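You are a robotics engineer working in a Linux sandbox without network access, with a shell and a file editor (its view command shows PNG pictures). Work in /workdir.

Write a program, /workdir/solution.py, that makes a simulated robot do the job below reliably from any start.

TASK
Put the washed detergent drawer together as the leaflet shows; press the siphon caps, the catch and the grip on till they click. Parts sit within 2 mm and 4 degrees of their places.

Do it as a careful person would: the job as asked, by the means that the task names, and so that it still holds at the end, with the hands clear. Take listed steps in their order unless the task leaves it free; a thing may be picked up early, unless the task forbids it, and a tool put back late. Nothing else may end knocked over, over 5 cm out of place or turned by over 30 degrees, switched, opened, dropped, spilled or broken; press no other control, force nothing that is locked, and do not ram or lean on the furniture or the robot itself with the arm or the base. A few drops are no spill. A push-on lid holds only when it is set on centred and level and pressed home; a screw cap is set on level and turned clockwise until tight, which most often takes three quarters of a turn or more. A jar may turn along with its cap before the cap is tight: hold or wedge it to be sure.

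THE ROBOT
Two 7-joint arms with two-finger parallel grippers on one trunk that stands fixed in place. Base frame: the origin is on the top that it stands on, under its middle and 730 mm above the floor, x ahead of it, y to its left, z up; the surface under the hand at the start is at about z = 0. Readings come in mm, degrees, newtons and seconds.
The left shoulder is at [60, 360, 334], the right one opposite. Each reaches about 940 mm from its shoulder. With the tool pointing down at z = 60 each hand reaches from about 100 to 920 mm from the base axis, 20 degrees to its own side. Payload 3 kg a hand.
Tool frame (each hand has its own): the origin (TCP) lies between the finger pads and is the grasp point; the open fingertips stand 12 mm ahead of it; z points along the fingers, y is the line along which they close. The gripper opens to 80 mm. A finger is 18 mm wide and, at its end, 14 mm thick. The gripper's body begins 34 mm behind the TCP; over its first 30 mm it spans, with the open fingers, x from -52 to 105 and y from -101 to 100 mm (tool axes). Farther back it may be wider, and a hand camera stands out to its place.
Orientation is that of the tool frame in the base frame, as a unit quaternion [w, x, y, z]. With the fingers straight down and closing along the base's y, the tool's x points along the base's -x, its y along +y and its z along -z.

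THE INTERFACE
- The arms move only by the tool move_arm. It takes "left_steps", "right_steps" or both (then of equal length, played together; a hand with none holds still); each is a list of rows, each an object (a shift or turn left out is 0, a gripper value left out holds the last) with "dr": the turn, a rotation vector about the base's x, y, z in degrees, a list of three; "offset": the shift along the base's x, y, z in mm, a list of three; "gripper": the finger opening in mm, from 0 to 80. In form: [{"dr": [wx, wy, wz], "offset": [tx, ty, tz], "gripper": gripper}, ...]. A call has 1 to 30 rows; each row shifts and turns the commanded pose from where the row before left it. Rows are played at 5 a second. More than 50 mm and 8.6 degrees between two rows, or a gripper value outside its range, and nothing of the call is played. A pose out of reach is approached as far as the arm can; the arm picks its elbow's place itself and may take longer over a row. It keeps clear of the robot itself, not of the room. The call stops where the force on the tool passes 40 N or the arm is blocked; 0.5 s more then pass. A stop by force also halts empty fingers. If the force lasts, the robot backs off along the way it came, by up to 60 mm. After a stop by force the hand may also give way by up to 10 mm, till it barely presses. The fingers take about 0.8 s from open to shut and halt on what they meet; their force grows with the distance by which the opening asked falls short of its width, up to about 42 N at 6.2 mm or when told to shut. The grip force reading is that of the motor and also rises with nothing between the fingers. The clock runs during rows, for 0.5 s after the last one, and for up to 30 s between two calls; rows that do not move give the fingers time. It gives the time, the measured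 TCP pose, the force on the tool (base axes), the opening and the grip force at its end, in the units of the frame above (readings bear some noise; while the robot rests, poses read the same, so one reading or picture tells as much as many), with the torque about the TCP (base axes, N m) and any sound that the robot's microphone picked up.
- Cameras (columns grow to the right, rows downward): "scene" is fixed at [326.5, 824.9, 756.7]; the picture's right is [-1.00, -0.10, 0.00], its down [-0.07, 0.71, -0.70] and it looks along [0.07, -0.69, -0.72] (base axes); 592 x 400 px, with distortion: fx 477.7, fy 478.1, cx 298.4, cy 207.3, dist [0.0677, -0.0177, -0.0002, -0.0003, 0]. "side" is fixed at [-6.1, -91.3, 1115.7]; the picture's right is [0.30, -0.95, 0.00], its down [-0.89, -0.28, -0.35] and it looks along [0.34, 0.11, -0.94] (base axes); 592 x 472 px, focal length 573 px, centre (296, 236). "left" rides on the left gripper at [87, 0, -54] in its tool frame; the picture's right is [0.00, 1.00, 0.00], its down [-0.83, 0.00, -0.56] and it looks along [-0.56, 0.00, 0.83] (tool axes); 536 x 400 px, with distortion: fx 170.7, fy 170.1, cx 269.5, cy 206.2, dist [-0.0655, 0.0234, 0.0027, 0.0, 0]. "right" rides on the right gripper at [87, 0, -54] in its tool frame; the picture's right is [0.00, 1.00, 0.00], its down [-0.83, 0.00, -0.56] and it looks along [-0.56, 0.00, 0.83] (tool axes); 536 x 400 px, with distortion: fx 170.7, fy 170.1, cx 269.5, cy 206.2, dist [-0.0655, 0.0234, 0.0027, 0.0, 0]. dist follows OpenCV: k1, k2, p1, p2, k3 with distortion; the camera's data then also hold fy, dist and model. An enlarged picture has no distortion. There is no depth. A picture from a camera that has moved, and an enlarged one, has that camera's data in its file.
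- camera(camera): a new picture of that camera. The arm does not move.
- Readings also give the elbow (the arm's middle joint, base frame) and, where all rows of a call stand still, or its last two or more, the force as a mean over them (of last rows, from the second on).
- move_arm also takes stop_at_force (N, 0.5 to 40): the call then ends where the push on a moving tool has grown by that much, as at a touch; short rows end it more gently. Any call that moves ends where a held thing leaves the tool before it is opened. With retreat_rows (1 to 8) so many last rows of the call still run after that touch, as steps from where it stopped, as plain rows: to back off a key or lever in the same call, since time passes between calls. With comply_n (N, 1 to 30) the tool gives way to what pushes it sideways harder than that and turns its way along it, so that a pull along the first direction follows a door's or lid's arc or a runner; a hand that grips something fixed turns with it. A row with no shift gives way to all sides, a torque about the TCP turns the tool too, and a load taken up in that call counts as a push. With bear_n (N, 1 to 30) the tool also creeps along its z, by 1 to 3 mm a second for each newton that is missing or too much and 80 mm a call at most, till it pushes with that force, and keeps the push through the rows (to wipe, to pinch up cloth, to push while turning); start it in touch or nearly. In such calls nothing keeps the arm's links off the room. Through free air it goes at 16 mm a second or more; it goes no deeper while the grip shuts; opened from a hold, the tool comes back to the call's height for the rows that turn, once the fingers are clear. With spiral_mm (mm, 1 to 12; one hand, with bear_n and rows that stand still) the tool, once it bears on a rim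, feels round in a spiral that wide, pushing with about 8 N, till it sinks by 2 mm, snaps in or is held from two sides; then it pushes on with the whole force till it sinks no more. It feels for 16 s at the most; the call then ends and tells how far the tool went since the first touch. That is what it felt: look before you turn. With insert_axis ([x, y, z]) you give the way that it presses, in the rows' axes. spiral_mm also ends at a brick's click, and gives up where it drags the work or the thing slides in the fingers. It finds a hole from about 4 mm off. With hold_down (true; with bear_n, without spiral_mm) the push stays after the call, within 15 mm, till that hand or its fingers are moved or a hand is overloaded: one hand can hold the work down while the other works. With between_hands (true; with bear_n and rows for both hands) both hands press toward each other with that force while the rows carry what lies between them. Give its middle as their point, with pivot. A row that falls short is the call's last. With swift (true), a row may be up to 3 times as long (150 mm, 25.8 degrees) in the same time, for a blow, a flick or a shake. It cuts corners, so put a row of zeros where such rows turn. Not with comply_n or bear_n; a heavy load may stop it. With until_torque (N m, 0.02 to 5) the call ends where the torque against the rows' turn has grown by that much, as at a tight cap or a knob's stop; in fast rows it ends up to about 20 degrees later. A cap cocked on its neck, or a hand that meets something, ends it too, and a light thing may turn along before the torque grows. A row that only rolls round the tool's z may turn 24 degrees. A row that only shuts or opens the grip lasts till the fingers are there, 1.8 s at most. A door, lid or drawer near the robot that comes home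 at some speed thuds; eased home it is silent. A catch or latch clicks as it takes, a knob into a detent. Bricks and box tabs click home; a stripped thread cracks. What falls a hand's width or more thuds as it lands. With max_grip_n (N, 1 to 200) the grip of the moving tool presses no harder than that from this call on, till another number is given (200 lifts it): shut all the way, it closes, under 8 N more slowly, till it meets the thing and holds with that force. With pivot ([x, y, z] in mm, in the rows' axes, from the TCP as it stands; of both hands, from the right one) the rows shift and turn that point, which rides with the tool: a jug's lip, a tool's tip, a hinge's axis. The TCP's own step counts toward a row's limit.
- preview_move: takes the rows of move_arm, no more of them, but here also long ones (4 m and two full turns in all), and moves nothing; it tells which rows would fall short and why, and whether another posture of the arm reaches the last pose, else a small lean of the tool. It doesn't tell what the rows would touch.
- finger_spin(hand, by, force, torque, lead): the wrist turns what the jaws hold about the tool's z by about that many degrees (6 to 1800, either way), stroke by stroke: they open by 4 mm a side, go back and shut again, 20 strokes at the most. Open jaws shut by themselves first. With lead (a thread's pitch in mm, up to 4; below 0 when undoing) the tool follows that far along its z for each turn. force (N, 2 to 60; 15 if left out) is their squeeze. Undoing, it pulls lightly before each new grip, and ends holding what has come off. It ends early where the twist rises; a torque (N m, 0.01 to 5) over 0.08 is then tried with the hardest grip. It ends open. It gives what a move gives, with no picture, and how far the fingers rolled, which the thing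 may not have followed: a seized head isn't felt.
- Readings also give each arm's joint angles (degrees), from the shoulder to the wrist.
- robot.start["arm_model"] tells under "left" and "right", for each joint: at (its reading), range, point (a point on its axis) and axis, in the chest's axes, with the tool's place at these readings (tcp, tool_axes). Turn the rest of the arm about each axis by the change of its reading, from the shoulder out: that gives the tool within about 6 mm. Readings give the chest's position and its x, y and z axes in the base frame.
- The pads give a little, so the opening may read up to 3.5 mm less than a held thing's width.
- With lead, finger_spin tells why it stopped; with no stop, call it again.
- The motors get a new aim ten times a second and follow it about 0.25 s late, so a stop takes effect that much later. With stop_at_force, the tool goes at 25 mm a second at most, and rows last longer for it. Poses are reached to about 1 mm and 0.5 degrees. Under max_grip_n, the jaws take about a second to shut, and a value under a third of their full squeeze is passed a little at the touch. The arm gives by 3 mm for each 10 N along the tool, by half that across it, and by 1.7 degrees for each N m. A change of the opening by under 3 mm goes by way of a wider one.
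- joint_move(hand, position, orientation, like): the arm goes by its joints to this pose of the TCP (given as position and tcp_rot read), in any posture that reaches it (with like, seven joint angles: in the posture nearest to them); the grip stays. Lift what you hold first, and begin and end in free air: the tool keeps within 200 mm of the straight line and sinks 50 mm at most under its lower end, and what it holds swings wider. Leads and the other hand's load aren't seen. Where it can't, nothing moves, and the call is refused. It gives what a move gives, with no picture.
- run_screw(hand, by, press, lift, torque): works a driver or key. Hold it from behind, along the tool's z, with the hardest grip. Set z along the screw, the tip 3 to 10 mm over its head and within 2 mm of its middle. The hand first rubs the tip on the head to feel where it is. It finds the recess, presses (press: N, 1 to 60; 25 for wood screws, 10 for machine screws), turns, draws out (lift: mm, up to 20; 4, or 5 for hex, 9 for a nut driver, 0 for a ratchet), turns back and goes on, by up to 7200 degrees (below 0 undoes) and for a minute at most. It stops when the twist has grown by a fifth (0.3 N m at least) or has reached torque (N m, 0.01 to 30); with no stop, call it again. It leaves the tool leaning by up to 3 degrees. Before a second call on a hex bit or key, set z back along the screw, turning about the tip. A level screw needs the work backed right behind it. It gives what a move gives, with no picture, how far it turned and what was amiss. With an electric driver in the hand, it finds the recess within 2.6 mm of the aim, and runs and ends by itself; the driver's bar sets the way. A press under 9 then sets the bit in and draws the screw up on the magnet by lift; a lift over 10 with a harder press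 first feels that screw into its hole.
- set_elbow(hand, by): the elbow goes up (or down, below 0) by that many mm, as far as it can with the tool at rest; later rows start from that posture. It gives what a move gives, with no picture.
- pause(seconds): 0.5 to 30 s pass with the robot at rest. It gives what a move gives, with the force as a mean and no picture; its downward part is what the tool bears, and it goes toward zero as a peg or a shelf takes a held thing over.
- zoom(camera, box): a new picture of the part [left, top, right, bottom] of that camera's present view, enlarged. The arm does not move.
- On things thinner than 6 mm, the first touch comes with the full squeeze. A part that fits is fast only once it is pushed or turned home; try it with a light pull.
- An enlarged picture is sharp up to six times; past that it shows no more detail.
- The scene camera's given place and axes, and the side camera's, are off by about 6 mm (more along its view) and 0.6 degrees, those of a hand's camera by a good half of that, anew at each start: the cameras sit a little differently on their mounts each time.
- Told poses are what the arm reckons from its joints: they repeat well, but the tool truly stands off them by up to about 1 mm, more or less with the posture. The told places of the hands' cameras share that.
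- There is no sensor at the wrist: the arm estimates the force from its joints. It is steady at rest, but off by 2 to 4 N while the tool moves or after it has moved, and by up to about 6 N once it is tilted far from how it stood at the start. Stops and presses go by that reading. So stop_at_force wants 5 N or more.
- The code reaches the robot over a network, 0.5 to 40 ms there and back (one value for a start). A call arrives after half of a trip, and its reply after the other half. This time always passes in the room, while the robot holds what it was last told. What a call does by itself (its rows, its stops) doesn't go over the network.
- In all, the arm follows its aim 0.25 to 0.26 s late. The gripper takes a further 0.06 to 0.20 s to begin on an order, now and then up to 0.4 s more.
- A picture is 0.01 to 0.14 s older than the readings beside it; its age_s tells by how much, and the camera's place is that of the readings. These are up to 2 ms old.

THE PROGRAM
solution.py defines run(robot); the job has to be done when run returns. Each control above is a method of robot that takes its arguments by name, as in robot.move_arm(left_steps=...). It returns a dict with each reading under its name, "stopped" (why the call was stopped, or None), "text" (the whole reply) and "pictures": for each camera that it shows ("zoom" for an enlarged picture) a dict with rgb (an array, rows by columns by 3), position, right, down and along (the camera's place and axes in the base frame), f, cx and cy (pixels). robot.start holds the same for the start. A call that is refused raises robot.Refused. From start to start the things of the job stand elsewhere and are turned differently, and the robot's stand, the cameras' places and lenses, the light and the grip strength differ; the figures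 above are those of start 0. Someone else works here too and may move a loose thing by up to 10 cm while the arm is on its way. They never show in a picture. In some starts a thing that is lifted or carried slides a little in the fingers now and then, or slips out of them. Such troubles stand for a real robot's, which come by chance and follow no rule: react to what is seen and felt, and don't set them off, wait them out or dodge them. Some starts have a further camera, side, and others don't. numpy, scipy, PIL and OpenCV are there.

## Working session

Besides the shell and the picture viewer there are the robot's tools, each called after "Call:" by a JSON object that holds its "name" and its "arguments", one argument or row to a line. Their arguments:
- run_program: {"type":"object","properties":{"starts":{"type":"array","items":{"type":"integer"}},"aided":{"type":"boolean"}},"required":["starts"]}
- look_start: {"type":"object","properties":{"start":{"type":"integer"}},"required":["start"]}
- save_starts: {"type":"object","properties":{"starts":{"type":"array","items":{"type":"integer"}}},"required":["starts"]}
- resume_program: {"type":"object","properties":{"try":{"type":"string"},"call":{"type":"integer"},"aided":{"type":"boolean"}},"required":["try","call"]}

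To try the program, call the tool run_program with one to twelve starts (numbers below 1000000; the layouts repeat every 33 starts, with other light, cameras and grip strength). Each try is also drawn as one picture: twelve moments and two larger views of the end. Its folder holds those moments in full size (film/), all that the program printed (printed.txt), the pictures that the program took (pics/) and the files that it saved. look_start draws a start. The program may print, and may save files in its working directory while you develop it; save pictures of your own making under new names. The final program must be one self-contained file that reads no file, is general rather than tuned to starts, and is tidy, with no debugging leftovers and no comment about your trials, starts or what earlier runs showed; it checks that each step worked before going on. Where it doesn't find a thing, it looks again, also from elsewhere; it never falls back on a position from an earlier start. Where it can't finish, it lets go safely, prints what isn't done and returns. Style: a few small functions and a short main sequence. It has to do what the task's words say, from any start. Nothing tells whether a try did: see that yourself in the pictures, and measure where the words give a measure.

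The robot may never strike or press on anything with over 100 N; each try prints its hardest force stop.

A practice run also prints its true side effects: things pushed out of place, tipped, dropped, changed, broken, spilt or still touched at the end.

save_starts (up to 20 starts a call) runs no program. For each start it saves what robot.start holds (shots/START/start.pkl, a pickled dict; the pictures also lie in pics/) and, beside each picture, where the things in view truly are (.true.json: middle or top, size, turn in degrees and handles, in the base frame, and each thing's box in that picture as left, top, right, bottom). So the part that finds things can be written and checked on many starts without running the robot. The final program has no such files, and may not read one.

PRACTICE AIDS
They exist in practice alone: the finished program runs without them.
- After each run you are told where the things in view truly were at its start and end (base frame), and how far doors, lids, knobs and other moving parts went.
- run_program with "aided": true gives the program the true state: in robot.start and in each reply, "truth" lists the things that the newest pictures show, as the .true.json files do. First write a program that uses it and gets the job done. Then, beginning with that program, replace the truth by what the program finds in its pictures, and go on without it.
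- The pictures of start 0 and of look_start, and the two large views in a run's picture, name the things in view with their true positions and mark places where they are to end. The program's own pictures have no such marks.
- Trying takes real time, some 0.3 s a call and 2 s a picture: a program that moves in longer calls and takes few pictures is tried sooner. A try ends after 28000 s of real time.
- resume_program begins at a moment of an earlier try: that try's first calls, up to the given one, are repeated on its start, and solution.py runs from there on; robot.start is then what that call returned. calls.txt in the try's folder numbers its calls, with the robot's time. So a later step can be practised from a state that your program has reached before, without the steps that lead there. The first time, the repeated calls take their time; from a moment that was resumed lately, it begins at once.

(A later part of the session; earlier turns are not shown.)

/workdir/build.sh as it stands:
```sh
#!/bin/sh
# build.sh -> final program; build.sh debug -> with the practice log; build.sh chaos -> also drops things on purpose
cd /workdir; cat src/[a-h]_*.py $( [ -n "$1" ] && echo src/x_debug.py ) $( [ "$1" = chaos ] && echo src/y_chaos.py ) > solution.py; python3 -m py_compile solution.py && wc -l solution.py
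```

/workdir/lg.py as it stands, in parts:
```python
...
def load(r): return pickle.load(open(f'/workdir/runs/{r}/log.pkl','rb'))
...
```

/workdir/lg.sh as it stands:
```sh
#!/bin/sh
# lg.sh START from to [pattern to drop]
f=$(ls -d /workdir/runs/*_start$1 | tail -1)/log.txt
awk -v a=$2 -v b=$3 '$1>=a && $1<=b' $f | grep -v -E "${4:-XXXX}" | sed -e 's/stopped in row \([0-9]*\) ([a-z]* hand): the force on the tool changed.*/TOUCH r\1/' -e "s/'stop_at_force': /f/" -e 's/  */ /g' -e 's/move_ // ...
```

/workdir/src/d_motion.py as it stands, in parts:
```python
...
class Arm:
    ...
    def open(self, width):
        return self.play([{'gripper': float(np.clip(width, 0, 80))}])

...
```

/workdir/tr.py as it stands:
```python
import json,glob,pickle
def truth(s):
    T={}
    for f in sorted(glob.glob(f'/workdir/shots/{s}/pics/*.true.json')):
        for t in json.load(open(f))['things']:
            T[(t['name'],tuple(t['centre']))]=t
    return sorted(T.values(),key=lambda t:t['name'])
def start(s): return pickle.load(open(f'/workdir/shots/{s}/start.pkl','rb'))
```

```bash
cd /workdir && cat src/h_handling.py src/x_debug.py src/y_chaos.py
```

```text
# ---------------------------------------------------------------- handling the things

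def approach(arm, goal, distances, back=UP):
    """Goes to a pose by stages, each of which makes up for the lag of the one before."""
    with arm.attempt(goal):
        for distance in distances:
            stage = shift(*back * distance) @ goal
            arm.check(arm.slide(stage, 5, stop_at_force=12), stage, 3)


def grab(arm, joints, grasp):
    """Takes a last look at the thing from this posture, and closes the fingers on it."""
    bench, thing = arm.bench, grasp.thing
    arm.go(joints)
    guess = bench.poses[thing]
    views, reaches = [arm.picture(bench.corners(thing))], (8, 3, 1.5, 1)
    pose, match = (fit(thing, guess, views, bench.things(thing), (2, 2, 2, 1, 1, 1), reaches) if arm.other.load
                   else fit_at_rest(bench, thing, guess, views, reaches))
    if match < FAIR_MATCH:
        raise Failed(f'the {thing.name} is not where it was')
    bench.note(thing, pose)
    goal = pose @ inv(grasp.pose)
    arm.open(grasp.opening())
    try:
        approach(arm, goal, (30, 12, 0), -goal[:3, Z])
        arm.open(0)
        if not max(1, grasp.width - 4) < arm.opening < grasp.width + 2.5:
            arm.mishaps.append(goal)
            raise Failed(f'the fingers missed the {thing.name}')
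    except Failed:
        release(arm, -goal[:3, Z], grasp.opening())
        raise
    arm.load = replace(grasp)


def release(arm, back=UP, width=None):
    """Lets go, and draws the hand back."""
    arm.load = None
    arm.open(width or arm.opening + RELEASE_SLACK)
    arm.play(arm.rows(shift(*HOVER * back) @ arm.tool, 15) + [{'gripper': 80}])


def is_fast(arm):
    """Tries by a light pull whether the held thing is fast in its seat: then the drawer body comes along."""
    bench, start, seat = arm.bench, arm.tool, arm.held.seat
    if norm((bench.poses[arm.held] - bench.poses[BODY] @ seat)[:3, 3]) > 10:
        return False
    arm.slide(shift(z=10) @ start, 2, stop_at_force=12)
    body, match = fit(BODY, shift(z=4) @ bench.poses[BODY], [arm.picture(bench.corners(BODY))], bench.things(BODY),
                      (3, 3, 6, 3, 3, 1), (14, 6, 2.5, 1.5))
    fast = match > GOOD_MATCH and (body @ seat - seat)[Z, 3] > 4
    if fast:
        arm.slide(start, 2, stop_at_force=12)
    return fast


def pick(arm, joints, grasp):
    bench, thing = arm.bench, grasp.thing
    grab(arm, joints, grasp)
    if is_fast(arm):
        release(arm)
        bench.count_as_fitted(thing)
    else:
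        arm.slide(shift(z=lift_height(bench, thing, bench.poses[thing]) + 25) @ arm.tool, 10)


def set_down(arm, joints, pose):
    arm.go(joints)
    arm.slide(shift(z=-4) @ pose @ inv(arm.load.pose), 2, stop_at_force=6)
    release(arm)


def sweep(arm, joints, start, move, thing):
    bench = arm.bench
    arm.go(joints)
    arm.load.tries += 1
    arm.load.pose = inv(arm.tool) @ fit_in_hand(arm, [arm.picture(bench.corners(arm.held))])[0]
    try:
        approach(arm, start @ inv(arm.load.pose), (20, 8, 0))
        arm.slide(move @ arm.tool, 4, stop_at_force=10)
        bench.note(thing, move @ bench.poses[thing])
    finally:
        arm.slide(shift(z=HOVER) @ arm.tool, 10)


def fit_in_hand(arm, views):
    """The pose of the held thing, which may have slid or turned between the fingers, and how well it matches."""
    results = []
    for sag, pivot in ((0, 0), (10, 0), (0, -8), (0, 8), (18, 0), (0, -18), (0, 18)):
        guess = shift(z=-sag) @ arm.tool @ turn(Y, pivot) @ arm.load.pose
        results.append(fit(arm.held, guess, views, arm.bench.things(arm.held), (3, 2, 5, 0.7, 3, 0.7),
                           (14, 6, 2.5, 1.5, 1), arm.tool))
        if results[-1][1] > SURE_MATCH:
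            break
    return max(results, key=itemgetter(1))


def hand_over(arm, joints, grasp, other_joints):
    bench, thing, views = arm.bench, arm.held, []
    arm.go(joints)
    arm.load.tries += 1
    while len(views) < 2:
        views.append(look_at(bench.corners(thing), [arm.other], views))
    bench.note(thing, fit_in_hand(arm, views)[0])
    grab(arm.other, other_joints, grasp)
    release(arm, -arm.tool[:3, Z])


def drag_body(arm, joints, grasp, move):
    try:
        grab(arm, joints, grasp)
        arm.slide(move @ arm.tool, 4, stop_at_force=20)
        release(arm)
    finally:
        locate(arm.bench, BODY)


def see_body(arm):
    """The drawer body's pose as this hand's camera sees it from where it is."""
    bench = arm.bench
    view = arm.picture(bench.corners(BODY))
    pose, match = fit_at_rest(bench, BODY, bench.poses[BODY], [view], (10, 4, 2, 1.5))
    if match < GOOD_MATCH:
        locate(bench, BODY)
        raise Failed('the drawer body is not where it was')
    bench.note(BODY, pose)
    return pose


def aim(arm, seat):
    """Measures the held thing and the drawer body together; gives the tool pose that has the thing in its seat."""
    bench, grasp, thing = arm.bench, arm.load, arm.held
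    own, aside = arm.picture(bench.corners(thing)), None
    held, match = fit_in_hand(arm, [own])
    if thing.plate or grasp.tries > 1 or match < GOOD_MATCH:        # a hand's own camera sees a plate only edge on
        with suppress(NoWay):
            aside, body_from_aside = look_at(bench.corners(thing), [arm.other], [own]), see_body(arm.other)
        arm.other.go(arm.REST)
    body = see_body(arm)
    if aside:
        aside.tool = body @ inv(body_from_aside) @ aside.tool
        held, match = fit_in_hand(arm, [own, aside])
    if match < FAIR_MATCH:
        raise Failed(f'the {thing.name} is not held as it should be')
    grasp.pose = inv(own.tool) @ held
    return body @ seat @ inv(grasp.pose)


def feel_around(arm, radius):
    """Bears down lightly while the held thing circles and twists a little, so that it finds its way in."""
    phase = np.linspace(0, 1, 30)
    swell = np.minimum(phase / 0.9, (1 - phase) / 0.1)
    path = np.column_stack([radius * swell * np.cos(20 * phase), radius * swell * np.sin(20 * phase),
                            radius / 3 * np.sin(10 * np.pi * phase)])
    rows = [{'offset': [x, y, 0], 'dr': [0, 0, twist]} for x, y, twist in np.diff(path, axis=0).tolist()]
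    arm.play(rows, bear_n=6, insert_axis=[0, 0, -1])


def press_home(arm, home, depth):
    """Lowers the held thing into a seat of this depth, till the tool is at its home pose or the thing clicks."""
    bench, thing = arm.bench, arm.held

    def left():
        return (arm.tool - home)[Z, 3]

    near = max(depth / 7, 4.5) if thing.clicks else depth / 9
    for radius in (0, 1.5) if thing.plate else (0, 2, 3, 4):
        if radius:
            feel_around(arm, radius)
        arm.slide(shift(z=-left() - 6) @ arm.tool, 2, stop_at_force=8)
        if left() < near and bench.clicks < 1:
            arm.slide(shift(z=-16) @ arm.tool, 1, stop_at_force=35 if thing.clicks else 14)
        if bench.clicks > 0 if thing.clicks else left() < near:
            return
    if not is_fast(arm):
        raise Failed(f'the {thing.name} did not go home')


def looks_seated(bench, thing):
    views, corners = [], thing.shape.bounds
    for _ in range(4):
        with suppress(Failed):
            views.append(look_at(bench.corners(thing), bench.arms, views))
            see_body(views[-1].arm)
            seat = bench.poses[thing]
            pose, match = fit(thing, seat, views[-1:], bench.things(thing), (0.5, 0.5, 3, 1, 1, 0.5), (6, 2.5, 1.5))
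            if match > GOOD_MATCH and abs(carry(pose, corners) - carry(seat, corners)).max() < 2:
                return True
    return False


def insert(arm, joints, seat):
    bench, thing = arm.bench, arm.held
    arm.go(joints)
    arm.load.tries += 1
    home, depth = aim(arm, seat), lift_height(bench, thing, bench.poses[BODY] @ seat)
    try:
        approach(arm, home, depth + np.array([13, 4, -3]))
        press_home(arm, home, depth)
    except Failed:
        arm.slide(shift(z=depth + 25 - (arm.tool - home)[Z, 3]) @ arm.tool, 5)
        raise
    release(arm)
    bench.count_as_fitted(thing)
    if not (bench.clicks > 0 if thing.clicks else looks_seated(bench, thing)):
        bench.fitted.remove(thing)
        raise Failed(f'the {thing.name} does not sit right')


def next_move(bench, thing):
    """What to do next to get the thing into its seat."""
    for arm in bench.arms:
        if arm.load:
            onward = planners(bench, thing) if arm.held is thing else [via_sweep(bench, thing)]
            for planner in chain(onward, anywhere(bench, arm.held)):
                if action := planner(arm, arm.load)[1]:
                    return action
            raise Failed(f'there is no place for the {arm.held.name}')
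    if not can_seat(bench, [thing], 9):
        to_do = STEPS[STEPS.index(thing):]
        if action := plan_drag(bench, lambda: can_seat(bench, to_do, 7)) or plan_drag(bench, lambda: can_seat(bench, [thing], 7)):
            return action
    locate(bench, thing)
    onward = planners(bench, thing)
    action = (plan_pick(bench, thing, onward[:-1], limit=12)
              or plan_pick(bench, thing, onward)
              or plan_clearing(bench, thing)
              or plan_pick(bench, thing, onward, tight=True)
              or plan_raking(bench, thing)
              or within_reach(bench, thing) and plan_drag(bench, lambda: plan_pick(bench, thing, [via_seat]))
              or plan_pick(bench, thing, anywhere(bench, thing), tight=True)
              or plan_drag(bench, lambda: within_reach(bench, thing)))
    if not action:
        raise Failed(f'no hand gets at the {thing.name} or its seat')
    return action


def assemble(bench, thing):
    bench.clicks, troubles = 0, [f'the {thing.name} could not be brought to its seat']
    for _ in range(25):
        if thing in bench.fitted:
            return
        try:
            next_move(bench, thing)()
        except Failed as why:
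            troubles.append(str(why))
            if troubles.count(str(why)) > 5:
                break
            if isinstance(why, Blocked):
                look_again(bench, thing)
    raise Failed(troubles[-1])


def withdraw(bench):
    """Sets down what is still held, and takes the hands away."""
    for arm in bench.arms:
        with suppress(Failed):
            if arm.load and (action := via_table(bench, arm.held, steady=False)(arm, arm.load)[1]):
                action()
        with suppress(Failed):
            if arm.load:
                set_down(arm, arm.joints, arm.held.shape.lowered(bench.poses[arm.held]))
    for arm in bench.arms:
        with suppress(Failed):
            arm.go(arm.REST)


def run(robot):
    bench = Bench(robot)
    try:
        take_stock(bench)
        for thing in STEPS:
            assemble(bench, thing)
    except (Failed, robot.Refused) as why:
        print(f'Stopped: {why}. Not fitted:', ', '.join(thing.name for thing in STEPS if thing not in bench.fitted))
    withdraw(bench)


# ================================================================ practice only
import pickle, sys, time, traceback, re
np.set_printoptions(suppress=True, precision=1, linewidth=200)
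_D = dict(views=[], fits=[], marks=[]); _LOG = open('log.txt', 'w'); _B = []
def _log(*a):
    print('%4d %5.0f' % (_D.get('n', 0), _B[0].readings['t'] if _B else 0), *a, file=_LOG, flush=True)
def _p(pose): return f"{pose[:3,3]} yaw {np.degrees(np.arctan2(pose[1,0],pose[0,0])):.1f} tilt {np.degrees(np.arccos(min(1,abs(pose[2,2])))):.1f}"
class _Robot:
    def __init__(s, r): s.r = r; s.start = r.start; s.Refused = r.Refused; s.seen = {}
    def __getattr__(s, name):
        def f(**k):
            _D['n'] = _D.get('n', 0) + 1; who = sys._getframe(1)
            while who.f_code.co_name in ('call', 'play', 'slide', 'open', 'swing'): who = who.f_back
            try: r = getattr(s.r, name)(**k)
            except s.Refused as e: _log('REFUSED', name, e); raise
            for t in r.get('truth') or []:
                key = t['name'], tuple(t['centre']), t['yaw'], t['tilt']
                if key not in s.seen: s.seen[key] = 1; _log('   truth', *key)
            if name == 'joint_move' and abs(np.subtract(k['like'], r[k['hand'] + '_joint angles'])).max() > 12: _log('   DEVIATES', np.array(k['like']), r[k['hand'] + '_joint angles'])
            if name == 'move_arm' and ('out of reach' in r['text'] or 'blocked' in r['text']): _log('   JOINTS', r['left_joint angles'], r['right_joint angles'])
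            if name in ('move_arm', 'joint_move', 'pause'):
                h = k.get('hand') or ('left' if 'left_steps' in k else 'right'); rows = k.get(h + '_steps', [])
                extra = [l for l in r['text'].splitlines() if l.strip() and not re.match(r'(t:|left_|right_|chest|truth|left joints|right joints)', l)]
                _log('  ', who.f_code.co_name, h[0], name[:5], len(rows) or '', np.sum([x.get('offset', [0, 0, 0]) for x in rows], 0) if rows else '',
                     {a: b for a, b in k.items() if a not in ('hand', 'position', 'orientation', 'like', h + '_steps')} or '', '->', r[h + '_position'], 'F', r[h + '_ft_force'], 'w', r[h + '_grip_width'], ' '.join(extra)[:260])
            return r
        return f
_view = View.__init__
def _init(s, arm, picture):
    _view(s, arm, picture); s.index = len(_D['views']); _B[:] = [arm.bench]
    _D['views'].append(dict(jpg=cv2.imencode('.jpg', s.rgb, [1, 96, cv2.IMWRITE_JPEG_SAMPLING_FACTOR, cv2.IMWRITE_JPEG_SAMPLING_FACTOR_444])[1], lens=s.lens, tool=s.tool, robot=s.robot, arm=arm.name, mount=arm.mount, n=_D['n'], wide='dist' in picture,
                            poses={t.name: p for t, p in arm.bench.poses.items()}))
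View.__init__ = _init
_fit = fit
def fit(thing, guess, views, screens, *a, **k):
    pose, match = _fit(thing, guess, views, screens, *a, **k)
    if len(views) == 1:
        _log('   fit', len(_D['fits']), 'view', views[0].index, thing.name, 'match %.2f' % match, 'moved', step_between(guess, pose), _p(pose))
        _D['fits'].append(dict(view=views[0].index, thing=thing.name, guess=guess, pose=pose, match=match, screens=screens, a=a, k=k))
    return pose, match
def _traced(name):
    f = globals()[name]
    def g(*a, **k):
        label = ' '.join([name] + [x.name for x in a if isinstance(x, (Thing, Arm))]); _log('>', label); t = time.process_time()
        if _B:
            b = _B[0]; _D['marks'].append(dict(label=label, n=_D['n'], poses={t.name: p for t, p in b.poses.items()}, fitted=[t.name for t in b.fitted], area=b.area, views=[v.index for v in b.views],
                readings={k: v for k, v in b.readings.items() if k.startswith(('left', 'right'))}, arms=[(x.mount, x.load and (x.held.name, x.load.pose, x.load.width, x.load.unsteadiness, x.load.slack, x.load.tries), x.bias) for x in b.arms]))
        try: out = f(*a, **k)
        except Failed as e:
            _log('< FAILED', label, ':', e)
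            if not hasattr(e, 'told'):
                e.told = 1; _D[str(e)] = _D.get(str(e), 0) + 1
                if _D[str(e)] < 4: print(_D['n'], e)
            raise
        if name == 'press_home': _log('   left over', step_between(a[1], a[0].tool))
        _log('<', label, 'cpu %.0f' % (time.process_time() - t), _p(out[0]) if name == 'search' and out else out if isinstance(out, (bool, float, np.bool_)) else ''); return out
    globals()[name] = g
for _n in 'survey look_around search inspect calibrate next_move pick insert looks_seated assemble hand_over set_down drag_body press_home aim'.split():
    if _n in globals(): _traced(_n)
_run = run
def run(robot):
    t = time.time()
    try: _run(_Robot(robot))
    except Exception: print(traceback.format_exc()[-500:]); _log(traceback.format_exc())
    finally:
        _D['start'] = robot.start; pickle.dump(_D, open('log.pkl', 'wb')); print('real %.0f cpu %.0f' % (time.time() - t, time.process_time()))


# ================================================================ practice only: drop things on purpose
_dropped, _pick, _assemble = {}, pick, assemble
def pick(arm, joints, grasp):
    _pick(arm, joints, grasp); th = grasp.thing; b = arm.bench
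    rnd = np.random.default_rng(int(abs(b.robot.start['left_position'][0]) * 10 + b.robot.start['pictures']['left']['f'] * 100) + STEPS.index(th))
    if th in _dropped or rnd.uniform() > (0.7 if th.plate else 0.5): return
    _dropped[th] = 1
    way = carry(turn(Z, rnd.uniform(-60, 60)), unit((b.poses[BODY] - arm.tool)[:3, 3] * (1, 1, 0))) * 22 + (0, 0, rnd.uniform(0, 20))
    way = way if gap(arm.hand(np.array([shift(*way * k) @ arm.tool for k in (1, 2, 3, 4)])), b.obstacles(th)).min() > 5 else UP * 15
    rows = [{'offset': way.tolist(), 'dr': rnd.normal(0, 2, 3).clip(-4, 4).tolist()} for k in range(4)]; rows[rnd.integers(1, 3)]['gripper'] = min(80, grasp.width + 14)
    arm.load = None; arm.play(rows); _log('CHAOS', th.name); arm.open(80)
    b.note(th, th.shape.lowered(arm.tool @ grasp.pose)); raise Failed('chaos ' + th.name)
def assemble(bench, thing):
    try: _assemble(bench, thing)
    except Failed as e:
        print('GAVE UP', thing.name); withdraw(bench)
        if thing is PANEL: raise
```

```bash
cd /workdir && ./build.sh debug && cp -r src src_run019 && cat t_nr2.py t_plan.py && (SRC=src_run019 nohup nice -n 19 python3 t_nr2.py $(seq 0 32) > o1.txt 2>&1 &)
```

```text
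1819 solution.py
"""offline plans; saves each routing problem to routes/N.pkl (routes themselves are not computed)"""
from t_plan import *
import t_plan
TT=[]; os.makedirs('routes',exist_ok=True)
def go(a,j):
    if not a.other.load: setj(a.other,a.REST)
    b=a.bench; TT.append(dict(poses={t.name:p for t,p in b.poses.items()},rough=[t.name for t in b.rough],arm=a.name,goal=j,readings={k:v for k,v in b.readings.items() if k.startswith(('left','right'))},loads=[x.load and (x.held.name,x.load.pose,x.load.width,0) for x in b.arms]))
    setj(a,j)
t_plan.go=go
for n in map(int,sys.argv[1:]):
    TT.clear(); b,T=world(n); t=time.time(); print(n,simulate(b,STEPS),'%.0fs'%(time.time()-t),flush=True); pickle.dump(TT,open(f'routes/{n}.pkl','wb'))
from ds import *
import ds,tr
def world(n):
    r=R(); r.start=tr.start(n); b=Bench(r); T=true_poses(tr.truth(n))
    if RACK not in T: T[RACK]=shift(348,525)
    for th in T:
        if th not in (LONG,SHORT,GATE): T[th]=th.shape.lowered(T[th])
    b.rough=set(T)-{BODY,RACK}; b.poses=dict(T); b.area=T[RACK][:2,3]+[(-408,-1015),(432,365)]
    for a in b.arms: setj(a,a.REST)
    return b,T
def setj(a,j):
    t=link_poses(a.shoulder,j)[-1]; a.bench.readings.update({a.name+'_joint angles':j*a.signs,a.name+'_position':t[:3,3],a.name+'_tcp_rot':np.roll(Rotation.from_matrix(t[:3,:3]).as_quat(),1)})
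OUT=[]
def rk(a,t): r=a.folding(t); return '*%.0f'%r if r>1 else ''
def go(a,j):
    if not a.other.load: setj(a.other,a.REST)
    try: a.route(j)
    except Failed: OUT.append('NOROUTE')
    setj(a,j)
def pick(a,j,g):
    go(a,j); p=a.bench.poses.pop(g.thing); a.load=replace(g); a.bench.readings[a.name+'_grip_width']=g.width; OUT.append('%s%.0f'%(a.name[0],180-tilt_of(p@inv(g.pose)))+rk(a,p@inv(g.pose)))
def drop(a,p): a.bench.poses[a.load.thing]=p; a.load=None; a.bench.readings[a.name+'_grip_width']=80
def insert(a,j,seat): go(a,j); OUT[-1]+=rk(a,a.bench.poses[BODY]@seat@inv(a.load.pose)).replace('*','#'); a.bench.fitted.append(a.load.thing); drop(a,a.bench.poses[BODY]@seat)
def set_down(a,j,p): go(a,j); q=a.load.thing.shape.laid(p); OUT.append("down(%s %.0f,%.0f t%.0f>%.0f)"%(a.load.thing.name[-5:],*p[:2,3],tilt_of(p),tilt_of(q))); drop(a,q)
def hand_over(a,j,g,k): go(a,j); go(a.other,k); a.other.load=replace(g); OUT.append('over(%.0f,%.0f)'%(inv(a.load.pose)[0,3],inv(g.pose)[0,3])); a.load=None
def drag_body(a,j,g,d): go(a,j); p=a.bench.poses[BODY]; OUT.append('drag%s'%step_between(p,d@p)[[0,1,5]].round()); a.bench.note(BODY,d@p)
def sweep(a,j,s,m,t): go(a,j); a.load.tries+=1; OUT.append('sweep%s'%m[:2,3].round()); a.bench.poses[t]=m@a.bench.poses[t]
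for f in (sweep,pick,insert,set_down,hand_over,drag_body): setattr(ds,f.__name__,f)
ds.locate=lambda b,t:b.rough.discard(t)
def simulate(b,steps):
    line=''
    for th in steps:
        OUT.clear()
        if th in b.poses:
            for k in range(10):
                if th in b.fitted: break
                try: ds.next_move(b,th)()
                except Failed as e: OUT.append('NONE'); break
        if th not in b.fitted: OUT.append('!'); b.poses[th]=b.poses[BODY]@th.seat; b.fitted.append(th); b.arms[0].load=b.arms[1].load=None
        line+=' | '+(th.name.split()[-1][:3]+' ' if len(OUT)>1 else '')+' '.join(OUT)
    return line
if __name__=='__main__':
  for n in map(int,sys.argv[1:]):
    b,T=world(n); t=time.time(); print(n,simulate(b,STEPS),'%.0fs'%(time.time()-t),flush=True)
```

Call:
{"name": "run_program", "arguments": {
  "starts": [115,121,126,127,130,116,103,99],
  "aided": true
}}

```text
start 115: the program ran to its end; ended at 742 s after 379 calls; force stops 0; side effects: none; picture: runs/019_start115/film.png
truly, at the start (base frame, mm): detergent drawer body middle [225.0, 105.0, 28.0], turned -172.0 degrees; long divider middle [382.0, 359.0, 32.0], turned -85.0 degrees; short divider middle [348.0, 325.0, 29.0], turned -90.0 degrees; liquid gate middle [288.0, 325.0, 37.0], turned -90.0 degrees; filling cover middle [345.0, -204.0, 11.0], turned -94.0 degrees; front panel middle [591.0, -335.0, 41.0], turned -90.0 degrees; siphon cap middle [247.0, -108.0, 20.0], turned -148.0 degrees; siphon cap middle [437.0, -237.0, 20.0], turned 74.0 degrees; pull grip middle [542.0, -226.0, 8.0], turned 71.0 degrees; release catch middle [169.0, -236.0, 15.0], turned -88.0 degrees; leaflet middle [579.0, 83.0, 133.0], turned -77.0 degrees
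truly, at the end (base frame, mm): detergent drawer body middle [225.0, 107.0, 28.0], turned -172.0 degrees; long divider middle [240.0, 106.0, 30.0], turned -172.0 degrees; short divider middle [244.0, 73.0, 27.0], turned -83.0 degrees; liquid gate middle [185.0, 134.0, 35.0], turned -82.0 degrees; filling cover middle [244.0, 73.0, 62.0], turned 8.0 degrees; front panel middle [365.0, 125.0, 43.0], turned -172.0 degrees; siphon cap middle [304.0, 80.0, 27.0], turned -58.0 degrees; siphon cap middle [185.0, 64.0, 27.0], turned 98.0 degrees; pull grip middle [372.0, 126.0, 84.0], turned -172.0 degrees; release catch middle [103.0, 90.0, 45.0], turned -173.0 degrees
real 1294 cpu 264

start 121: the program ran to its end; ended at 730 s after 367 calls; force stops 0; side effects: none; picture: runs/019_start121/film.png
truly, at the start (base frame, mm): detergent drawer body middle [251.0, -21.0, 28.0], turned 61.0 degrees; long divider middle [454.0, 296.0, 8.0], turned 65.0 degrees; short divider middle [348.0, 225.0, 29.0], turned -90.0 degrees; liquid gate middle [288.0, 225.0, 37.0], turned -90.0 degrees; filling cover middle [198.0, -584.0, 11.0], turned -48.0 degrees; front panel middle [344.0, -319.0, 41.0], turned 24.0 degrees; siphon cap middle [270.0, -434.0, 20.0], turned 73.0 degrees; siphon cap middle [459.0, -202.0, 20.0], turned -157.0 degrees; pull grip middle [433.0, -519.0, 8.0], turned -43.0 degrees; release catch middle [538.0, -403.0, 15.0], turned -131.0 degrees; leaflet middle [652.0, -114.0, 133.0], turned -90.0 degrees
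truly, at the end (base frame, mm): detergent drawer body middle [249.0, -19.0, 28.0], turned 60.0 degrees; long divider middle [239.0, -30.0, 30.0], turned 60.0 degrees; short divider middle [211.0, -13.0, 27.0], turned -30.0 degrees; liquid gate middle [295.0, -4.0, 35.0], turned -29.0 degrees; filling cover middle [210.0, -12.0, 62.0], turned 60.0 degrees; front panel middle [179.0, -141.0, 42.0], turned 60.0 degrees; siphon cap middle [180.0, -64.0, 27.0], turned -15.0 degrees; siphon cap middle [239.0, 40.0, 27.0], turned -37.0 degrees; pull grip middle [175.0, -148.0, 84.0], turned 60.0 degrees; release catch middle [310.0, 88.0, 45.0], turned 60.0 degrees
real 1308 cpu 268

start 126: the program ran to its end; ended at 707 s after 366 calls; force stops 0; side effects: none; picture: runs/019_start126/film.png
truly, at the start (base frame, mm): detergent drawer body middle [315.0, 18.0, 28.0], turned -170.0 degrees; long divider middle [512.0, 365.0, 26.0], turned -44.0 degrees; short divider middle [348.0, 275.0, 29.0], turned -90.0 degrees; liquid gate middle [288.0, 275.0, 37.0], turned -90.0 degrees; filling cover middle [316.0, -397.0, 11.0], turned -60.0 degrees; front panel middle [261.0, -204.0, 41.0], turned 75.0 degrees; siphon cap middle [433.0, -267.0, 20.0], turned 15.0 degrees; siphon cap middle [608.0, -387.0, 20.0], turned -174.0 degrees; pull grip middle [308.0, -129.0, 8.0], turned 97.0 degrees; release catch middle [405.0, -152.0, 15.0], turned -168.0 degrees; leaflet middle [635.0, -94.0, 133.0], turned -86.0 degrees
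truly, at the end (base frame, mm): detergent drawer body middle [315.0, 17.0, 28.0], turned -170.0 degrees; long divider middle [329.0, 17.0, 30.0], turned -170.0 degrees; short divider middle [335.0, -16.0, 27.0], turned -80.0 degrees; liquid gate middle [273.0, 44.0, 35.0], turned -80.0 degrees; filling cover middle [335.0, -15.0, 62.0], turned 10.0 degrees; front panel middle [454.0, 42.0, 42.0], turned -170.0 degrees; siphon cap middle [394.0, -6.0, 27.0], turned -80.0 degrees; siphon cap middle [276.0, -27.0, 27.0], turned -148.0 degrees; pull grip middle [462.0, 43.0, 84.0], turned -170.0 degrees; release catch middle [194.0, -4.0, 45.0], turned -170.0 degrees
249 the release catch slipped out of the fingers
285 the front panel slipped out of the fingers
real 1315 cpu 262

start 127: the program ran to its end; ended at 747 s after 377 calls; force stops 0; side effects: none; picture: runs/019_start127/film.png
truly, at the start (base frame, mm): detergent drawer body middle [249.0, 74.0, 28.0], turned 157.0 degrees; long divider middle [484.0, 413.0, 7.0], turned -115.0 degrees; short divider middle [348.0, 375.0, 29.0], turned -90.0 degrees; liquid gate middle [288.0, 375.0, 37.0], turned -90.0 degrees; filling cover middle [388.0, -342.0, 11.0], turned -57.0 degrees; front panel middle [549.0, -302.0, 41.0], turned 4.0 degrees; siphon cap middle [131.0, -233.0, 20.0], turned -80.0 degrees; siphon cap middle [454.0, -104.0, 20.0], turned -117.0 degrees; pull grip middle [384.0, -171.0, 8.0], turned 109.0 degrees; release catch middle [265.0, -299.0, 15.0], turned -12.0 degrees; leaflet middle [639.0, 25.0, 133.0], turned -93.0 degrees
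truly, at the end (base frame, mm): detergent drawer body middle [246.0, 76.0, 28.0], turned 157.0 degrees; long divider middle [257.0, 67.0, 30.0], turned 157.0 degrees; short divider middle [245.0, 37.0, 27.0], turned -113.0 degrees; liquid gate middle [225.0, 120.0, 35.0], turned -113.0 degrees; filling cover middle [245.0, 37.0, 62.0], turned -23.0 degrees; front panel middle [375.0, 20.0, 42.0], turned 157.0 degrees; siphon cap middle [299.0, 12.0, 27.0], turned 104.0 degrees; siphon cap middle [189.0, 60.0, 27.0], turned -91.0 degrees; pull grip middle [382.0, 17.0, 84.0], turned 156.0 degrees; release catch middle [133.0, 125.0, 45.0], turned 156.0 degrees
57 the long divider is not where it was
real 1399 cpu 283

start 130: the program ran to its end; ended at 656 s after 347 calls; force stops 0; side effects: none; picture: runs/019_start130/film.png
truly, at the start (base frame, mm): detergent drawer body middle [345.0, 51.0, 28.0], turned -87.0 degrees; long divider middle [178.0, 9.0, 26.0], turned -76.0 degrees; short divider middle [348.0, 325.0, 29.0], turned -90.0 degrees; liquid gate middle [288.0, 325.0, 37.0], turned -90.0 degrees; filling cover middle [336.0, -278.0, 11.0], turned -95.0 degrees; front panel middle [495.0, -353.0, 41.0], turned 23.0 degrees; siphon cap middle [255.0, -194.0, 20.0], turned -92.0 degrees; siphon cap middle [212.0, -210.0, 20.0], turned -102.0 degrees; pull grip middle [439.0, -169.0, 8.0], turned 4.0 degrees; release catch middle [249.0, -330.0, 15.0], turned -130.0 degrees; leaflet middle [613.0, 109.0, 133.0], turned -100.0 degrees
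truly, at the end (base frame, mm): detergent drawer body middle [348.0, 50.0, 28.0], turned -87.0 degrees; long divider middle [350.0, 64.0, 30.0], turned -87.0 degrees; short divider middle [384.0, 65.0, 27.0], turned -177.0 degrees; liquid gate middle [317.0, 11.0, 35.0], turned -177.0 degrees; filling cover middle [383.0, 66.0, 62.0], turned -87.0 degrees; front panel middle [341.0, 190.0, 43.0], turned -87.0 degrees; siphon cap middle [381.0, 126.0, 27.0], turned -71.0 degrees; siphon cap middle [387.0, 6.0, 27.0], turned -18.0 degrees; pull grip middle [340.0, 198.0, 84.0], turned -87.0 degrees; release catch middle [354.0, -73.0, 45.0], turned -87.0 degrees
232 the filling cover did not go home
real 1198 cpu 207

start 116: the program ran to its end; ended at 20 s after 14 calls; force stops 0; side effects: none; picture: runs/019_start116/film.png
truly, at the start (base frame, mm): detergent drawer body middle [315.0, 26.0, 28.0], turned 3.0 degrees; long divider middle [273.0, 198.0, 32.0], turned -173.0 degrees; short divider middle [348.0, 275.0, 29.0], turned -90.0 degrees; liquid gate middle [288.0, 275.0, 37.0], turned -90.0 degrees; filling cover middle [320.0, -366.0, 11.0], turned -91.0 degrees; front panel middle [599.0, -323.0, 41.0], turned -90.0 degrees; siphon cap middle [216.0, -258.0, 20.0], turned -156.0 degrees; siphon cap middle [421.0, -247.0, 20.0], turned 85.0 degrees; pull grip middle [145.0, -180.0, 8.0], turned -94.0 degrees; release catch middle [170.0, -354.0, 15.0], turned 113.0 degrees; leaflet middle [655.0, 4.0, 133.0], turned -89.0 degrees
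truly, at the end (base frame, mm): detergent drawer body middle [315.0, 26.0, 28.0], turned 3.0 degrees; long divider middle [273.0, 198.0, 32.0], turned -173.0 degrees; short divider middle [348.0, 275.0, 29.0], turned -90.0 degrees; liquid gate middle [288.0, 275.0, 37.0], turned -90.0 degrees; filling cover middle [320.0, -366.0, 11.0], turned -91.0 degrees; front panel middle [599.0, -323.0, 41.0], turned -90.0 degrees; siphon cap middle [216.0, -258.0, 20.0], turned -156.0 degrees; siphon cap middle [421.0, -247.0, 20.0], turned 85.0 degrees; pull grip middle [145.0, -180.0, 8.0], turned -94.0 degrees; release catch middle [170.0, -354.0, 15.0], turned 113.0 degrees
7 the right hand does not get clear
Stopped: the right hand does not get clear. Not fitted: long divider, short divider, liquid gate, blue siphon cap, green siphon cap, filling cover, release catch, front panel, pull grip
real 11 cpu 2

start 103: the program ran to its end; ended at 851 s after 409 calls; force stops 0; side effects: none; picture: runs/019_start103/film.png
truly, at the start (base frame, mm): detergent drawer body middle [229.0, 137.0, 28.0], turned -68.0 degrees; long divider middle [410.0, 457.0, 6.0], turned 92.0 degrees; short divider middle [298.0, 425.0, 29.0], turned -90.0 degrees; liquid gate middle [238.0, 425.0, 37.0], turned -90.0 degrees; filling cover middle [275.0, -183.0, 11.0], turned -93.0 degrees; front panel middle [442.0, -115.0, 41.0], turned -93.0 degrees; siphon cap middle [633.0, -113.0, 20.0], turned -7.0 degrees; siphon cap middle [152.0, -114.0, 20.0], turned -29.0 degrees; pull grip middle [122.0, -220.0, 8.0], turned 172.0 degrees; release catch middle [456.0, -186.0, 15.0], turned 93.0 degrees; leaflet middle [542.0, 157.0, 133.0], turned -99.0 degrees
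truly, at the end (base frame, mm): detergent drawer body middle [230.0, 139.0, 28.0], turned -79.0 degrees; long divider middle [229.0, 153.0, 30.0], turned -79.0 degrees; short divider middle [262.0, 159.0, 27.0], turned 10.0 degrees; liquid gate middle [203.0, 97.0, 35.0], turned -169.0 degrees; filling cover middle [262.0, 159.0, 62.0], turned -79.0 degrees; front panel middle [204.0, 277.0, 42.0], turned -79.0 degrees; siphon cap middle [252.0, 218.0, 27.0], turned 123.0 degrees; siphon cap middle [274.0, 100.0, 27.0], turned 58.0 degrees; pull grip middle [202.0, 285.0, 84.0], turned -79.0 degrees; release catch middle [252.0, 18.0, 45.0], turned -79.0 degrees
real 1542 cpu 307

start 99: the program ran to its end; ended at 597 s after 305 calls; force stops 0; side effects: none; picture: runs/019_start99/film.png
truly, at the start (base frame, mm): detergent drawer body middle [383.0, 62.0, 28.0], turned -89.0 degrees; long divider middle [494.0, 462.0, 29.0], turned -179.0 degrees; short divider middle [348.0, 425.0, 29.0], turned -90.0 degrees; liquid gate middle [288.0, 425.0, 37.0], turned -90.0 degrees; filling cover middle [355.0, -383.0, 11.0], turned 166.0 degrees; front panel middle [431.0, -176.0, 41.0], turned -163.0 degrees; siphon cap middle [244.0, 159.0, 20.0], turned -28.0 degrees; siphon cap middle [297.0, -155.0, 20.0], turned 95.0 degrees; pull grip middle [293.0, -255.0, 8.0], turned 109.0 degrees; release catch middle [167.0, -171.0, 15.0], turned 69.0 degrees; leaflet middle [602.0, 91.0, 133.0], turned -96.0 degrees
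truly, at the end (base frame, mm): detergent drawer body middle [383.0, 62.0, 28.0], turned -89.0 degrees; long divider middle [386.0, 76.0, 30.0], turned -89.0 degrees; short divider middle [419.0, 76.0, 27.0], turned -179.0 degrees; liquid gate middle [351.0, 26.0, 35.0], turned 1.0 degrees; filling cover middle [419.0, 77.0, 62.0], turned 91.0 degrees; front panel middle [381.0, 203.0, 42.0], turned -89.0 degrees; siphon cap middle [419.0, 137.0, 27.0], turned -24.0 degrees; siphon cap middle [421.0, 17.0, 27.0], turned 119.0 degrees; pull grip middle [381.0, 211.0, 84.0], turned -89.0 degrees; release catch middle [386.0, -61.0, 45.0], turned -89.0 degrees
real 1143 cpu 216
```

```bash
cd /workdir; ./lg.sh 116 0 20 XXX 250; cat o1.txt; python3 - <<'E'
import pickle,numpy as np,glob
for f in sorted(glob.glob('runs/01[89]_start*/log.pkl')):
    s=pickle.load(open(f,'rb'))['start']; print(f[5:18],s['left_position'],s['right_position'],s['chest position'])
import tr
P=np.array([[*tr.start(n)['left_position'],*tr.start(n)['right_position']] for n in range(33)]); print(P.min(0),P.max(0))
E
```

```text
 1 0 truth detergent drawer body (315.0, 26.0, 28.0) 3.0 0
 1 0 truth long divider (273.0, 198.0, 32.0) -173.0 0
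 1 0 truth short divider (348.0, 275.0, 29.0) -90.0 0
 1 0 truth liquid gate (288.0, 275.0, 37.0) -90.0 0
 1 0 truth filling cover (320.0, -366.0, 11.0) -91.0 0
 1 0 truth front panel (599.0, -323.0, 41.0) -90.0 0
 1 0 truth siphon cap (216.0, -258.0, 20.0) -156.0 0
 1 0 truth siphon cap (421.0, -247.0, 20.0) 85.0 0
 1 0 truth pull grip (145.0, -180.0, 8.0) -94.0 0
 1 0 truth release catch (170.0, -354.0, 15.0) 113.0 0
 1 0 truth leaflet (655.0, 4.0, 133.0) -89.0 0
 1 0 take_stock l 2 [-40. 0. 60.] -> [444.4, 10.3, 374.9] F [-0.1, -0.4, 1.2] w 80.0 
 2 0 take_stock r 2 [-40. 0. 60.] -> [653.8, -360.1, 301.6] F [1.4, 0.2, 0.7] w 80.0 
 2 0 > survey
 3 0 get_clear r 4 [ 0. 0. 20.] {f12} -> [654.5, -359.8, 321.1] F [0.1, -0.5, 0.1] w 80.0 
 4 0 get_clear r 4 [ 0. 0. 20.] {f12} -> [654.3, -359.9, 340.5] F [0.8, -0.3, -0.7] w 80.0 
 5 0 get_clear r 4 [ 0. 0. 20.] {f12} -> [654.2, -360.1, 361.6] F [1.0, -0.3, -0.1] w 80.0 
 6 0 get_clear r 4 [ 0. 0. 20.] {f12} -> [654.2, -360.0, 380.9] F [-0.3, 0.3, -0.8] w 80.0 
 7 0 get_clear r 4 [ 0. 0. 20.] {f12} -> [654.2, -360.3, 400.8] F [0.7, 0.0, -0.1] w 80.0 
 7 0 < FAILED survey : the right hand does not get clear
 8 0 go l joint -> [490.6, 136.6, 665.4] F [0.9, 0.1, -1.0] w 80.0 
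 9 0 go l joint -> [321.9, 360.1, 658.7] F [0.4, 1.1, 0.9] w 80.0 
 10 0 get_clear r 4 [ 0. 0. 20.] {f12} -> [654.7, -360.6, 421.4] F [1.9, 0.0, 0.0] w 80.0 
 11 0 get_clear r 4 [ 0. 0. 20.] {f12} -> [654.5, -360.6, 440.8] F [1.3, 0.9, 0.1] w 80.0 
 12 0 get_clear r 4 [ 0. 0. 20.] {f12} -> [654.3, -360.5, 460.9] F [1.3, 0.1, 1.1] w 80.0 
 13 0 get_clear r 4 [ 0. 0. 20.] {f12} -> [654.3, -360.2, 481.1] F [0.4, -0.8, 0.9] w 80.0 
 14 0 get_clear r 4 [ 0. 0. 20.] {f12} -> [654.1, -360.2, 501.0] F [0.5, 0.4, 0.2] w 80.0 
0  | l0 | r15 | r15 | r0 | l0 | l0 | l0 | r0 | l0 57s
1  | r0 | r15 | r15 | l0 | r0 | l0 | cat l0 down(catch 215,-110 t0>0) r15 | r0 | r0 169s
2  | r0 | r0 | r15 | l0#6 | l0 | r30 | cat r0 down(catch 290,-135 t0>0) l15 | pan drag[-3.  0. 12.] r0 | r0 320s
3  | r0 | r0 | r0 | r15 | l0 | r15 | cat l30 down(catch 590,440 t0>0) l0 | r0 | l0 108s
4  | div l0 over(100,-22) | r15 | l45*4 | cap r0 down(panel 465,-385 t0>0) r45 down(n cap 590,-185 t0>0) r0 | l0 | r15 | r0 | r15 | gri l0 down( grip 315,-185 t0>0) r30 171s
5  | r0 | r15 | r15 | r0 | r0 | l0 | l0 | l0 | l0 58s
6  | l0 | r0 | r0 | r0 | r0 | r0 | l0 | r0 | r0 42s
7  | r0 | r0 | r0 | r0 | r0 | r45 | l0#8 | r0 | r0 52s
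8  | div l15*16 down(vider 340,-410 t0>0) l0 | r15 | r15 | l0 | r0 | r15 | l0 | l0 | l0 119s
9  | r0 | r0 | r0 | r0 | r45 | l0 | cat l15 down(catch 240,-235 t0>0) l0 | r0 | r0 108s
10  | r0 | r0 | r0 | l0 | l0 | cov r0 down(panel 465,140 t0>0) r0 | l15 | l0 | l0 68s
11  | div r15 over(23,-75) | r0 | r0 | l0 | cap r60 down(n cap 490,-560 t0>0) r0 | r45 | l0 | l0 | r0 88s
12  | r0 | r0 | r0 | l0 | l0 | l0 | cat l0 down(catch 240,-210 t0>0) l0 | r0 | r0 53s
13  | div l0 over(75,-22) | r0 | r0 | l0 | l0 | l0 | l0 | r0 | r0 65s
14  | r0 | r0 | r0 | r0 | r0 | l0 | l0 | r0 | l0 39s
15  | l0 | r15 | r15 | l0 | r0 | l15 | cat l0 down(catch 390,-360 t0>0) r0 | r0 | r0 44s
16  | l0 | r0 | r0 | l0 | r0 | r0 | l15#8 | r0 | r0 34s
018_start104/ [612.1, 259.4, 290.0] [525.2, -164.1, 342.9] [0.0, 0.1, 334.2]
018_start108/ [604.9, 70.5, 277.2] [484.7, -350.6, 348.7] [0.0, -0.1, 334.0]
018_start114/ [616.0, 277.2, 340.0] [476.1, -236.0, 301.4] [0.2, -0.2, 334.2]
018_start115/ [631.7, 198.7, 307.1] [524.9, -228.8, 328.8] [-0.3, -0.0, 334.0]
018_start121/ [572.8, -79.7, 357.9] [412.7, -551.0, 357.6] [-0.1, 0.2, 334.0]
018_start123/ [601.6, -14.3, 343.1] [349.9, -393.2, 348.4] [-0.1, -0.1, 334.0]
018_start126/ [590.0, 142.0, 327.0] [522.7, -433.1, 273.8] [0.1, 0.1, 334.1]
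018_start127/ [641.2, 239.9, 317.2] [489.1, -228.7, 334.1] [0.0, -0.0, 334.0]
018_start128/ [558.8, -11.3, 346.2] [444.0, -475.3, 321.0] [-0.1, 0.1, 334.0]
018_start130/ [532.0, 170.9, 288.5] [529.7, -313.1, 352.1] [0.1, 0.0, 333.9]
018_start131/ [566.1, 187.4, 332.3] [448.1, -267.2, 315.0] [0.0, 0.0, 334.0]
018_start99/l [555.9, 266.3, 355.4] [589.7, -253.2, 296.3] [0.1, -0.0, 334.1]
019_start103/ [485.6, 245.6, 330.2] [614.7, -245.1, 302.5] [-0.0, 0.2, 334.1]
019_start115/ [631.7, 198.7, 307.1] [524.9, -228.8, 328.8] [-0.3, -0.0, 334.0]
019_start116/ [485.1, 10.0, 315.3] [694.4, -360.2, 240.7] [-0.1, 0.1, 333.9]
019_start121/ [572.8, -79.7, 357.9] [412.7, -551.0, 357.6] [-0.1, 0.2, 334.0]
019_start126/ [590.0, 142.0, 327.0] [522.7, -433.1, 273.8] [0.1, 0.1, 334.1]
019_start127/ [641.2, 239.9, 317.2] [489.1, -228.7, 334.1] [0.0, -0.0, 334.0]
019_start130/ [532.0, 170.9, 288.5] [529.7, -313.1, 352.1] [0.1, 0.0, 333.9]
019_start99/l [555.9, 266.3, 355.4] [589.7, -253.2, 296.3] [0.1, -0.0, 334.1]
[ 380.5 -101.7  258.1  335.4 -545.2  249.6] [682.2 476.2 346.6 694.5  25.6 358.2]
```

```bash
cd /workdir && ./lg.sh 127 44 75 'truth|go . joint' 170 | awk '!/ fit / || $1>=54' | tail -50
```

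```text
 55 142 fit 70 view 15 long divider match 0.35 moved [ 0.2 2.4 0. 0.2 -0.1 0. ] [506.7 404.2 6.2] yaw -114.3 tilt 89.4
 55 142 fit 71 view 15 long divider match 0.40 moved [ 0.4 -0.1 -0.5 -0.1 0.2 -0.7] [506.9 401.8 8. ] yaw -115.0 tilt 88.7
 55 142 fit 72 view 16 long divider match 0.22 moved [ 2.1 0.3 0.1 0.1 -0.1 -1.1] [508.6 402.2 6.3] yaw -115.4 tilt 89.3
 55 142 fit 73 view 16 long divider match 0.28 moved [ 0.1 -0. -0.1 -0.1 -0.1 -0. ] [506.5 401.8 8.4] yaw -114.3 tilt 88.5
 55 142 < inspect long divider cpu 10 True
 55 142 < next_move long divider cpu 28 
 55 142 > pick left
 57 165 fit 74 view 17 long divider match 0.07 moved [ 1.4 -1.2 0. 0. -0. -1.6] [461.6 421.7 7. ] yaw -115.9 tilt 90.0
 57 165 fit 75 view 17 long divider match 0.08 moved [ 2.4 -2.5 0.5 -1. 3. 1.4] [462.5 420.3 7.9] yaw -112.9 tilt 88.9
 57 165 < FAILED pick left : the long divider is not where it was
 57 165 > next_move long divider
 57 165 > inspect long divider
 59 168 fit 76 view 18 long divider match 0.21 moved [ 27.4 -18.7 0.7 0. 0. -1.4] [487.5 404.1 7.7] yaw -115.7 tilt 90.0
 59 168 fit 77 view 18 long divider match 0.22 moved [ 27.5 -18.6 1.6 -6.4 5.6 -1.1] [487.6 404.2 9. ] yaw -115.3 tilt 88.9
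 59 168 fit 78 view 18 long divider match 0.20 moved [31.7 -9.4 -0.3 0. 0.1 -1.5] [490.5 410.5 5.3] yaw 64.2 tilt 90.0
 59 168 fit 79 view 18 long divider match 0.22 moved [ 23.9 -25.6 -0.3 2. 3. -1.4] [482.7 394.3 7.4] yaw 64.3 tilt 87.7
 59 168 fit 80 view 18 long divider match 0.21 moved [ 28.4 -15.3 0.8 0. 0.1 -1.4] [534.2 383.4 7.8] yaw 64.2 tilt 89.9
 59 168 fit 81 view 18 long divider match 0.21 moved [ 27.9 -16.5 1.1 -4.2 6.1 -1.3] [533.7 382.2 9.5] yaw 64.6 tilt 87.5
 59 168 fit 82 view 18 long divider match 0.21 moved [ 26.4 -19.5 1.1 0. 0.1 -1.3] [533.5 382.1 7.2] yaw -115.6 tilt 89.4
 59 168 fit 83 view 18 long divider match 0.22 moved [ 21.9 -29.1 0.2 -3.6 4.8 -1.3] [529. 372.5 8.3] yaw -115.5 tilt 88.5
 59 168 fit 84 view 18 long divider match 0.21 moved [-0. 0. 0.2 0. 0.1 -0. ] [487.5 404.2 7.2] yaw -115.7 tilt 89.9
 59 168 fit 85 view 18 long divider match 0.20 moved [ 0.7 1.6 -0.2 0. 0.1 -0.1] [486.8 402.8 5.5] yaw 64.2 tilt 89.9
 59 168 fit 86 view 18 long divider match 0.21 moved [ 1.5 4.5 0.2 0. 0.1 -0. ] [534.1 383.4 7.2] yaw 64.3 tilt 89.9
 59 168 fit 87 view 18 long divider match 0.21 moved [-0.6 0.3 0.2 0. 0.1 0.1] [533.4 382.1 5.8] yaw -115.6 tilt 89.9
 59 168 fit 88 view 18 long divider match 0.21 moved [ 0.1 0.1 0. 0. 0.1 -0. ] [487.6 404.3 7. ] yaw -115.7 tilt 89.9
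 59 168 fit 89 view 18 long divider match 0.20 moved [-0. -0. -0. 0. 0.1 0. ] [486.8 402.8 5.6] yaw 64.2 tilt 89.9
 59 168 fit 90 view 18 long divider match 0.20 moved [ 0. 0.1 0. 0. 0.1 -0. ] [534.2 383.4 7. ] yaw 64.3 tilt 89.9
 59 168 fit 91 view 18 long divider match 0.21 moved [-0. 0. 0. 0. 0.1 -0. ] [533.4 382.1 5.6] yaw -115.6 tilt 89.9
 61 173 fit 92 view 19 long divider match 0.14 moved [ 13.7 -27.9 3.1 0. -0.1 -1.3] [473.9 394.9 10.1] yaw -115.6 tilt 90.0
 61 173 fit 93 view 19 long divider match 0.14 moved [ 13.6 -22.8 1.3 -2.4 -1.8 -3.5] [473.7 400. 8.7] yaw -117.9 tilt 86.1
 61 173 fit 94 view 19 long divider match 0.14 moved [ 14.7 -22.6 5.5 -0. -0. 0.9] [473.5 397.3 11.2] yaw 66.6 tilt 89.9
 61 173 fit 95 view 19 long divider match 0.13 moved [ 7.4 -32.7 1.4 0.1 -3.7 0.3] [466.2 387.2 9.1] yaw 66.0 tilt 85.5
 61 173 fit 96 view 19 long divider match 0.14 moved [ 20. -19.9 1. 0. -0. -1.4] [525.8 378.8 8. ] yaw 64.3 tilt 90.0
 61 173 fit 97 view 19 long divider match 0.16 moved [29.2 0.8 0.2 0.8 0.5 -1.2] [535. 399.5 8.6] yaw 64.5 tilt 89.5
 61 173 fit 98 view 19 long divider match 0.15 moved [ 16.5 -22.1 3.6 0. -0. -3.7] [523.6 379.5 9.8] yaw -118.0 tilt 89.3
 61 173 fit 99 view 19 long divider match 0.15 moved [ 12.3 -29.1 2.2 -1.5 -0.6 -3.2] [519.4 372.5 10.4] yaw -117.5 tilt 87.6
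 61 173 fit 100 view 19 long divider match 0.15 moved [ 0.9 -0.3 0.8 0.1 -0.1 -0.1] [536. 399.2 7.8] yaw 64.4 tilt 90.0
 61 173 fit 101 view 19 long divider match 0.16 moved [ 3.7 -0.9 -0.4 -0. 0. -2.6] [540.1 401.6 5.8] yaw -118.1 tilt 89.3
 61 173 fit 102 view 19 long divider match 0.14 moved [-0. -4.3 0.5 -0. -0.1 -0.2] [489.8 420.3 7.5] yaw -115.7 tilt 90.0
 61 173 fit 103 view 19 long divider match 0.15 moved [ 3.8 -1.6 0.3 -0. -0. 2.1] [492.3 420.2 5.9] yaw 66.6 tilt 90.0
 61 173 fit 104 view 18 long divider match 0.22 moved [ 4.9 -2. -0. 0. 0.1 -0.2] [540.8 397.2 7. ] yaw 64.3 tilt 89.9
 61 173 fit 105 view 19 long divider match 0.15 moved [ 0.9 -0.1 0.1 0. -0. -0.1] [536.9 399.1 7.1] yaw 64.3 tilt 90.0
 61 173 fit 106 view 18 long divider match 0.20 moved [ 1.9 -1.7 0. 0. 0.1 2.4] [542. 399.8 6.1] yaw -115.6 tilt 89.4
 61 173 fit 107 view 19 long divider match 0.16 moved [-0.3 0.3 -0.1 -0. 0. -0. ] [539.8 401.9 6.1] yaw -118.1 tilt 89.3
 61 173 fit 108 view 18 long divider match 0.22 moved [ 5.1 -0.9 0. 0. 0.1 -0. ] [494.9 419.4 7. ] yaw -115.7 tilt 89.9
 61 173 fit 109 view 19 long divider match 0.14 moved [ 0.6 -0.1 0.1 -0. -0.1 -0. ] [490.4 420.2 7.1] yaw -115.7 tilt 89.9
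 61 173 fit 110 view 18 long divider match 0.21 moved [ 2.5 -0.9 0. 0. 0.1 -2.4] [494.8 419.3 5.6] yaw 64.2 tilt 89.9
 61 173 fit 111 view 19 long divider match 0.15 moved [ 0.3 -0.1 0.1 0. -0. 0. ] [492.5 420. 5.7] yaw 66.6 tilt 90.0
 61 173 < inspect long divider cpu 7 False
 61 173 > look_around
```

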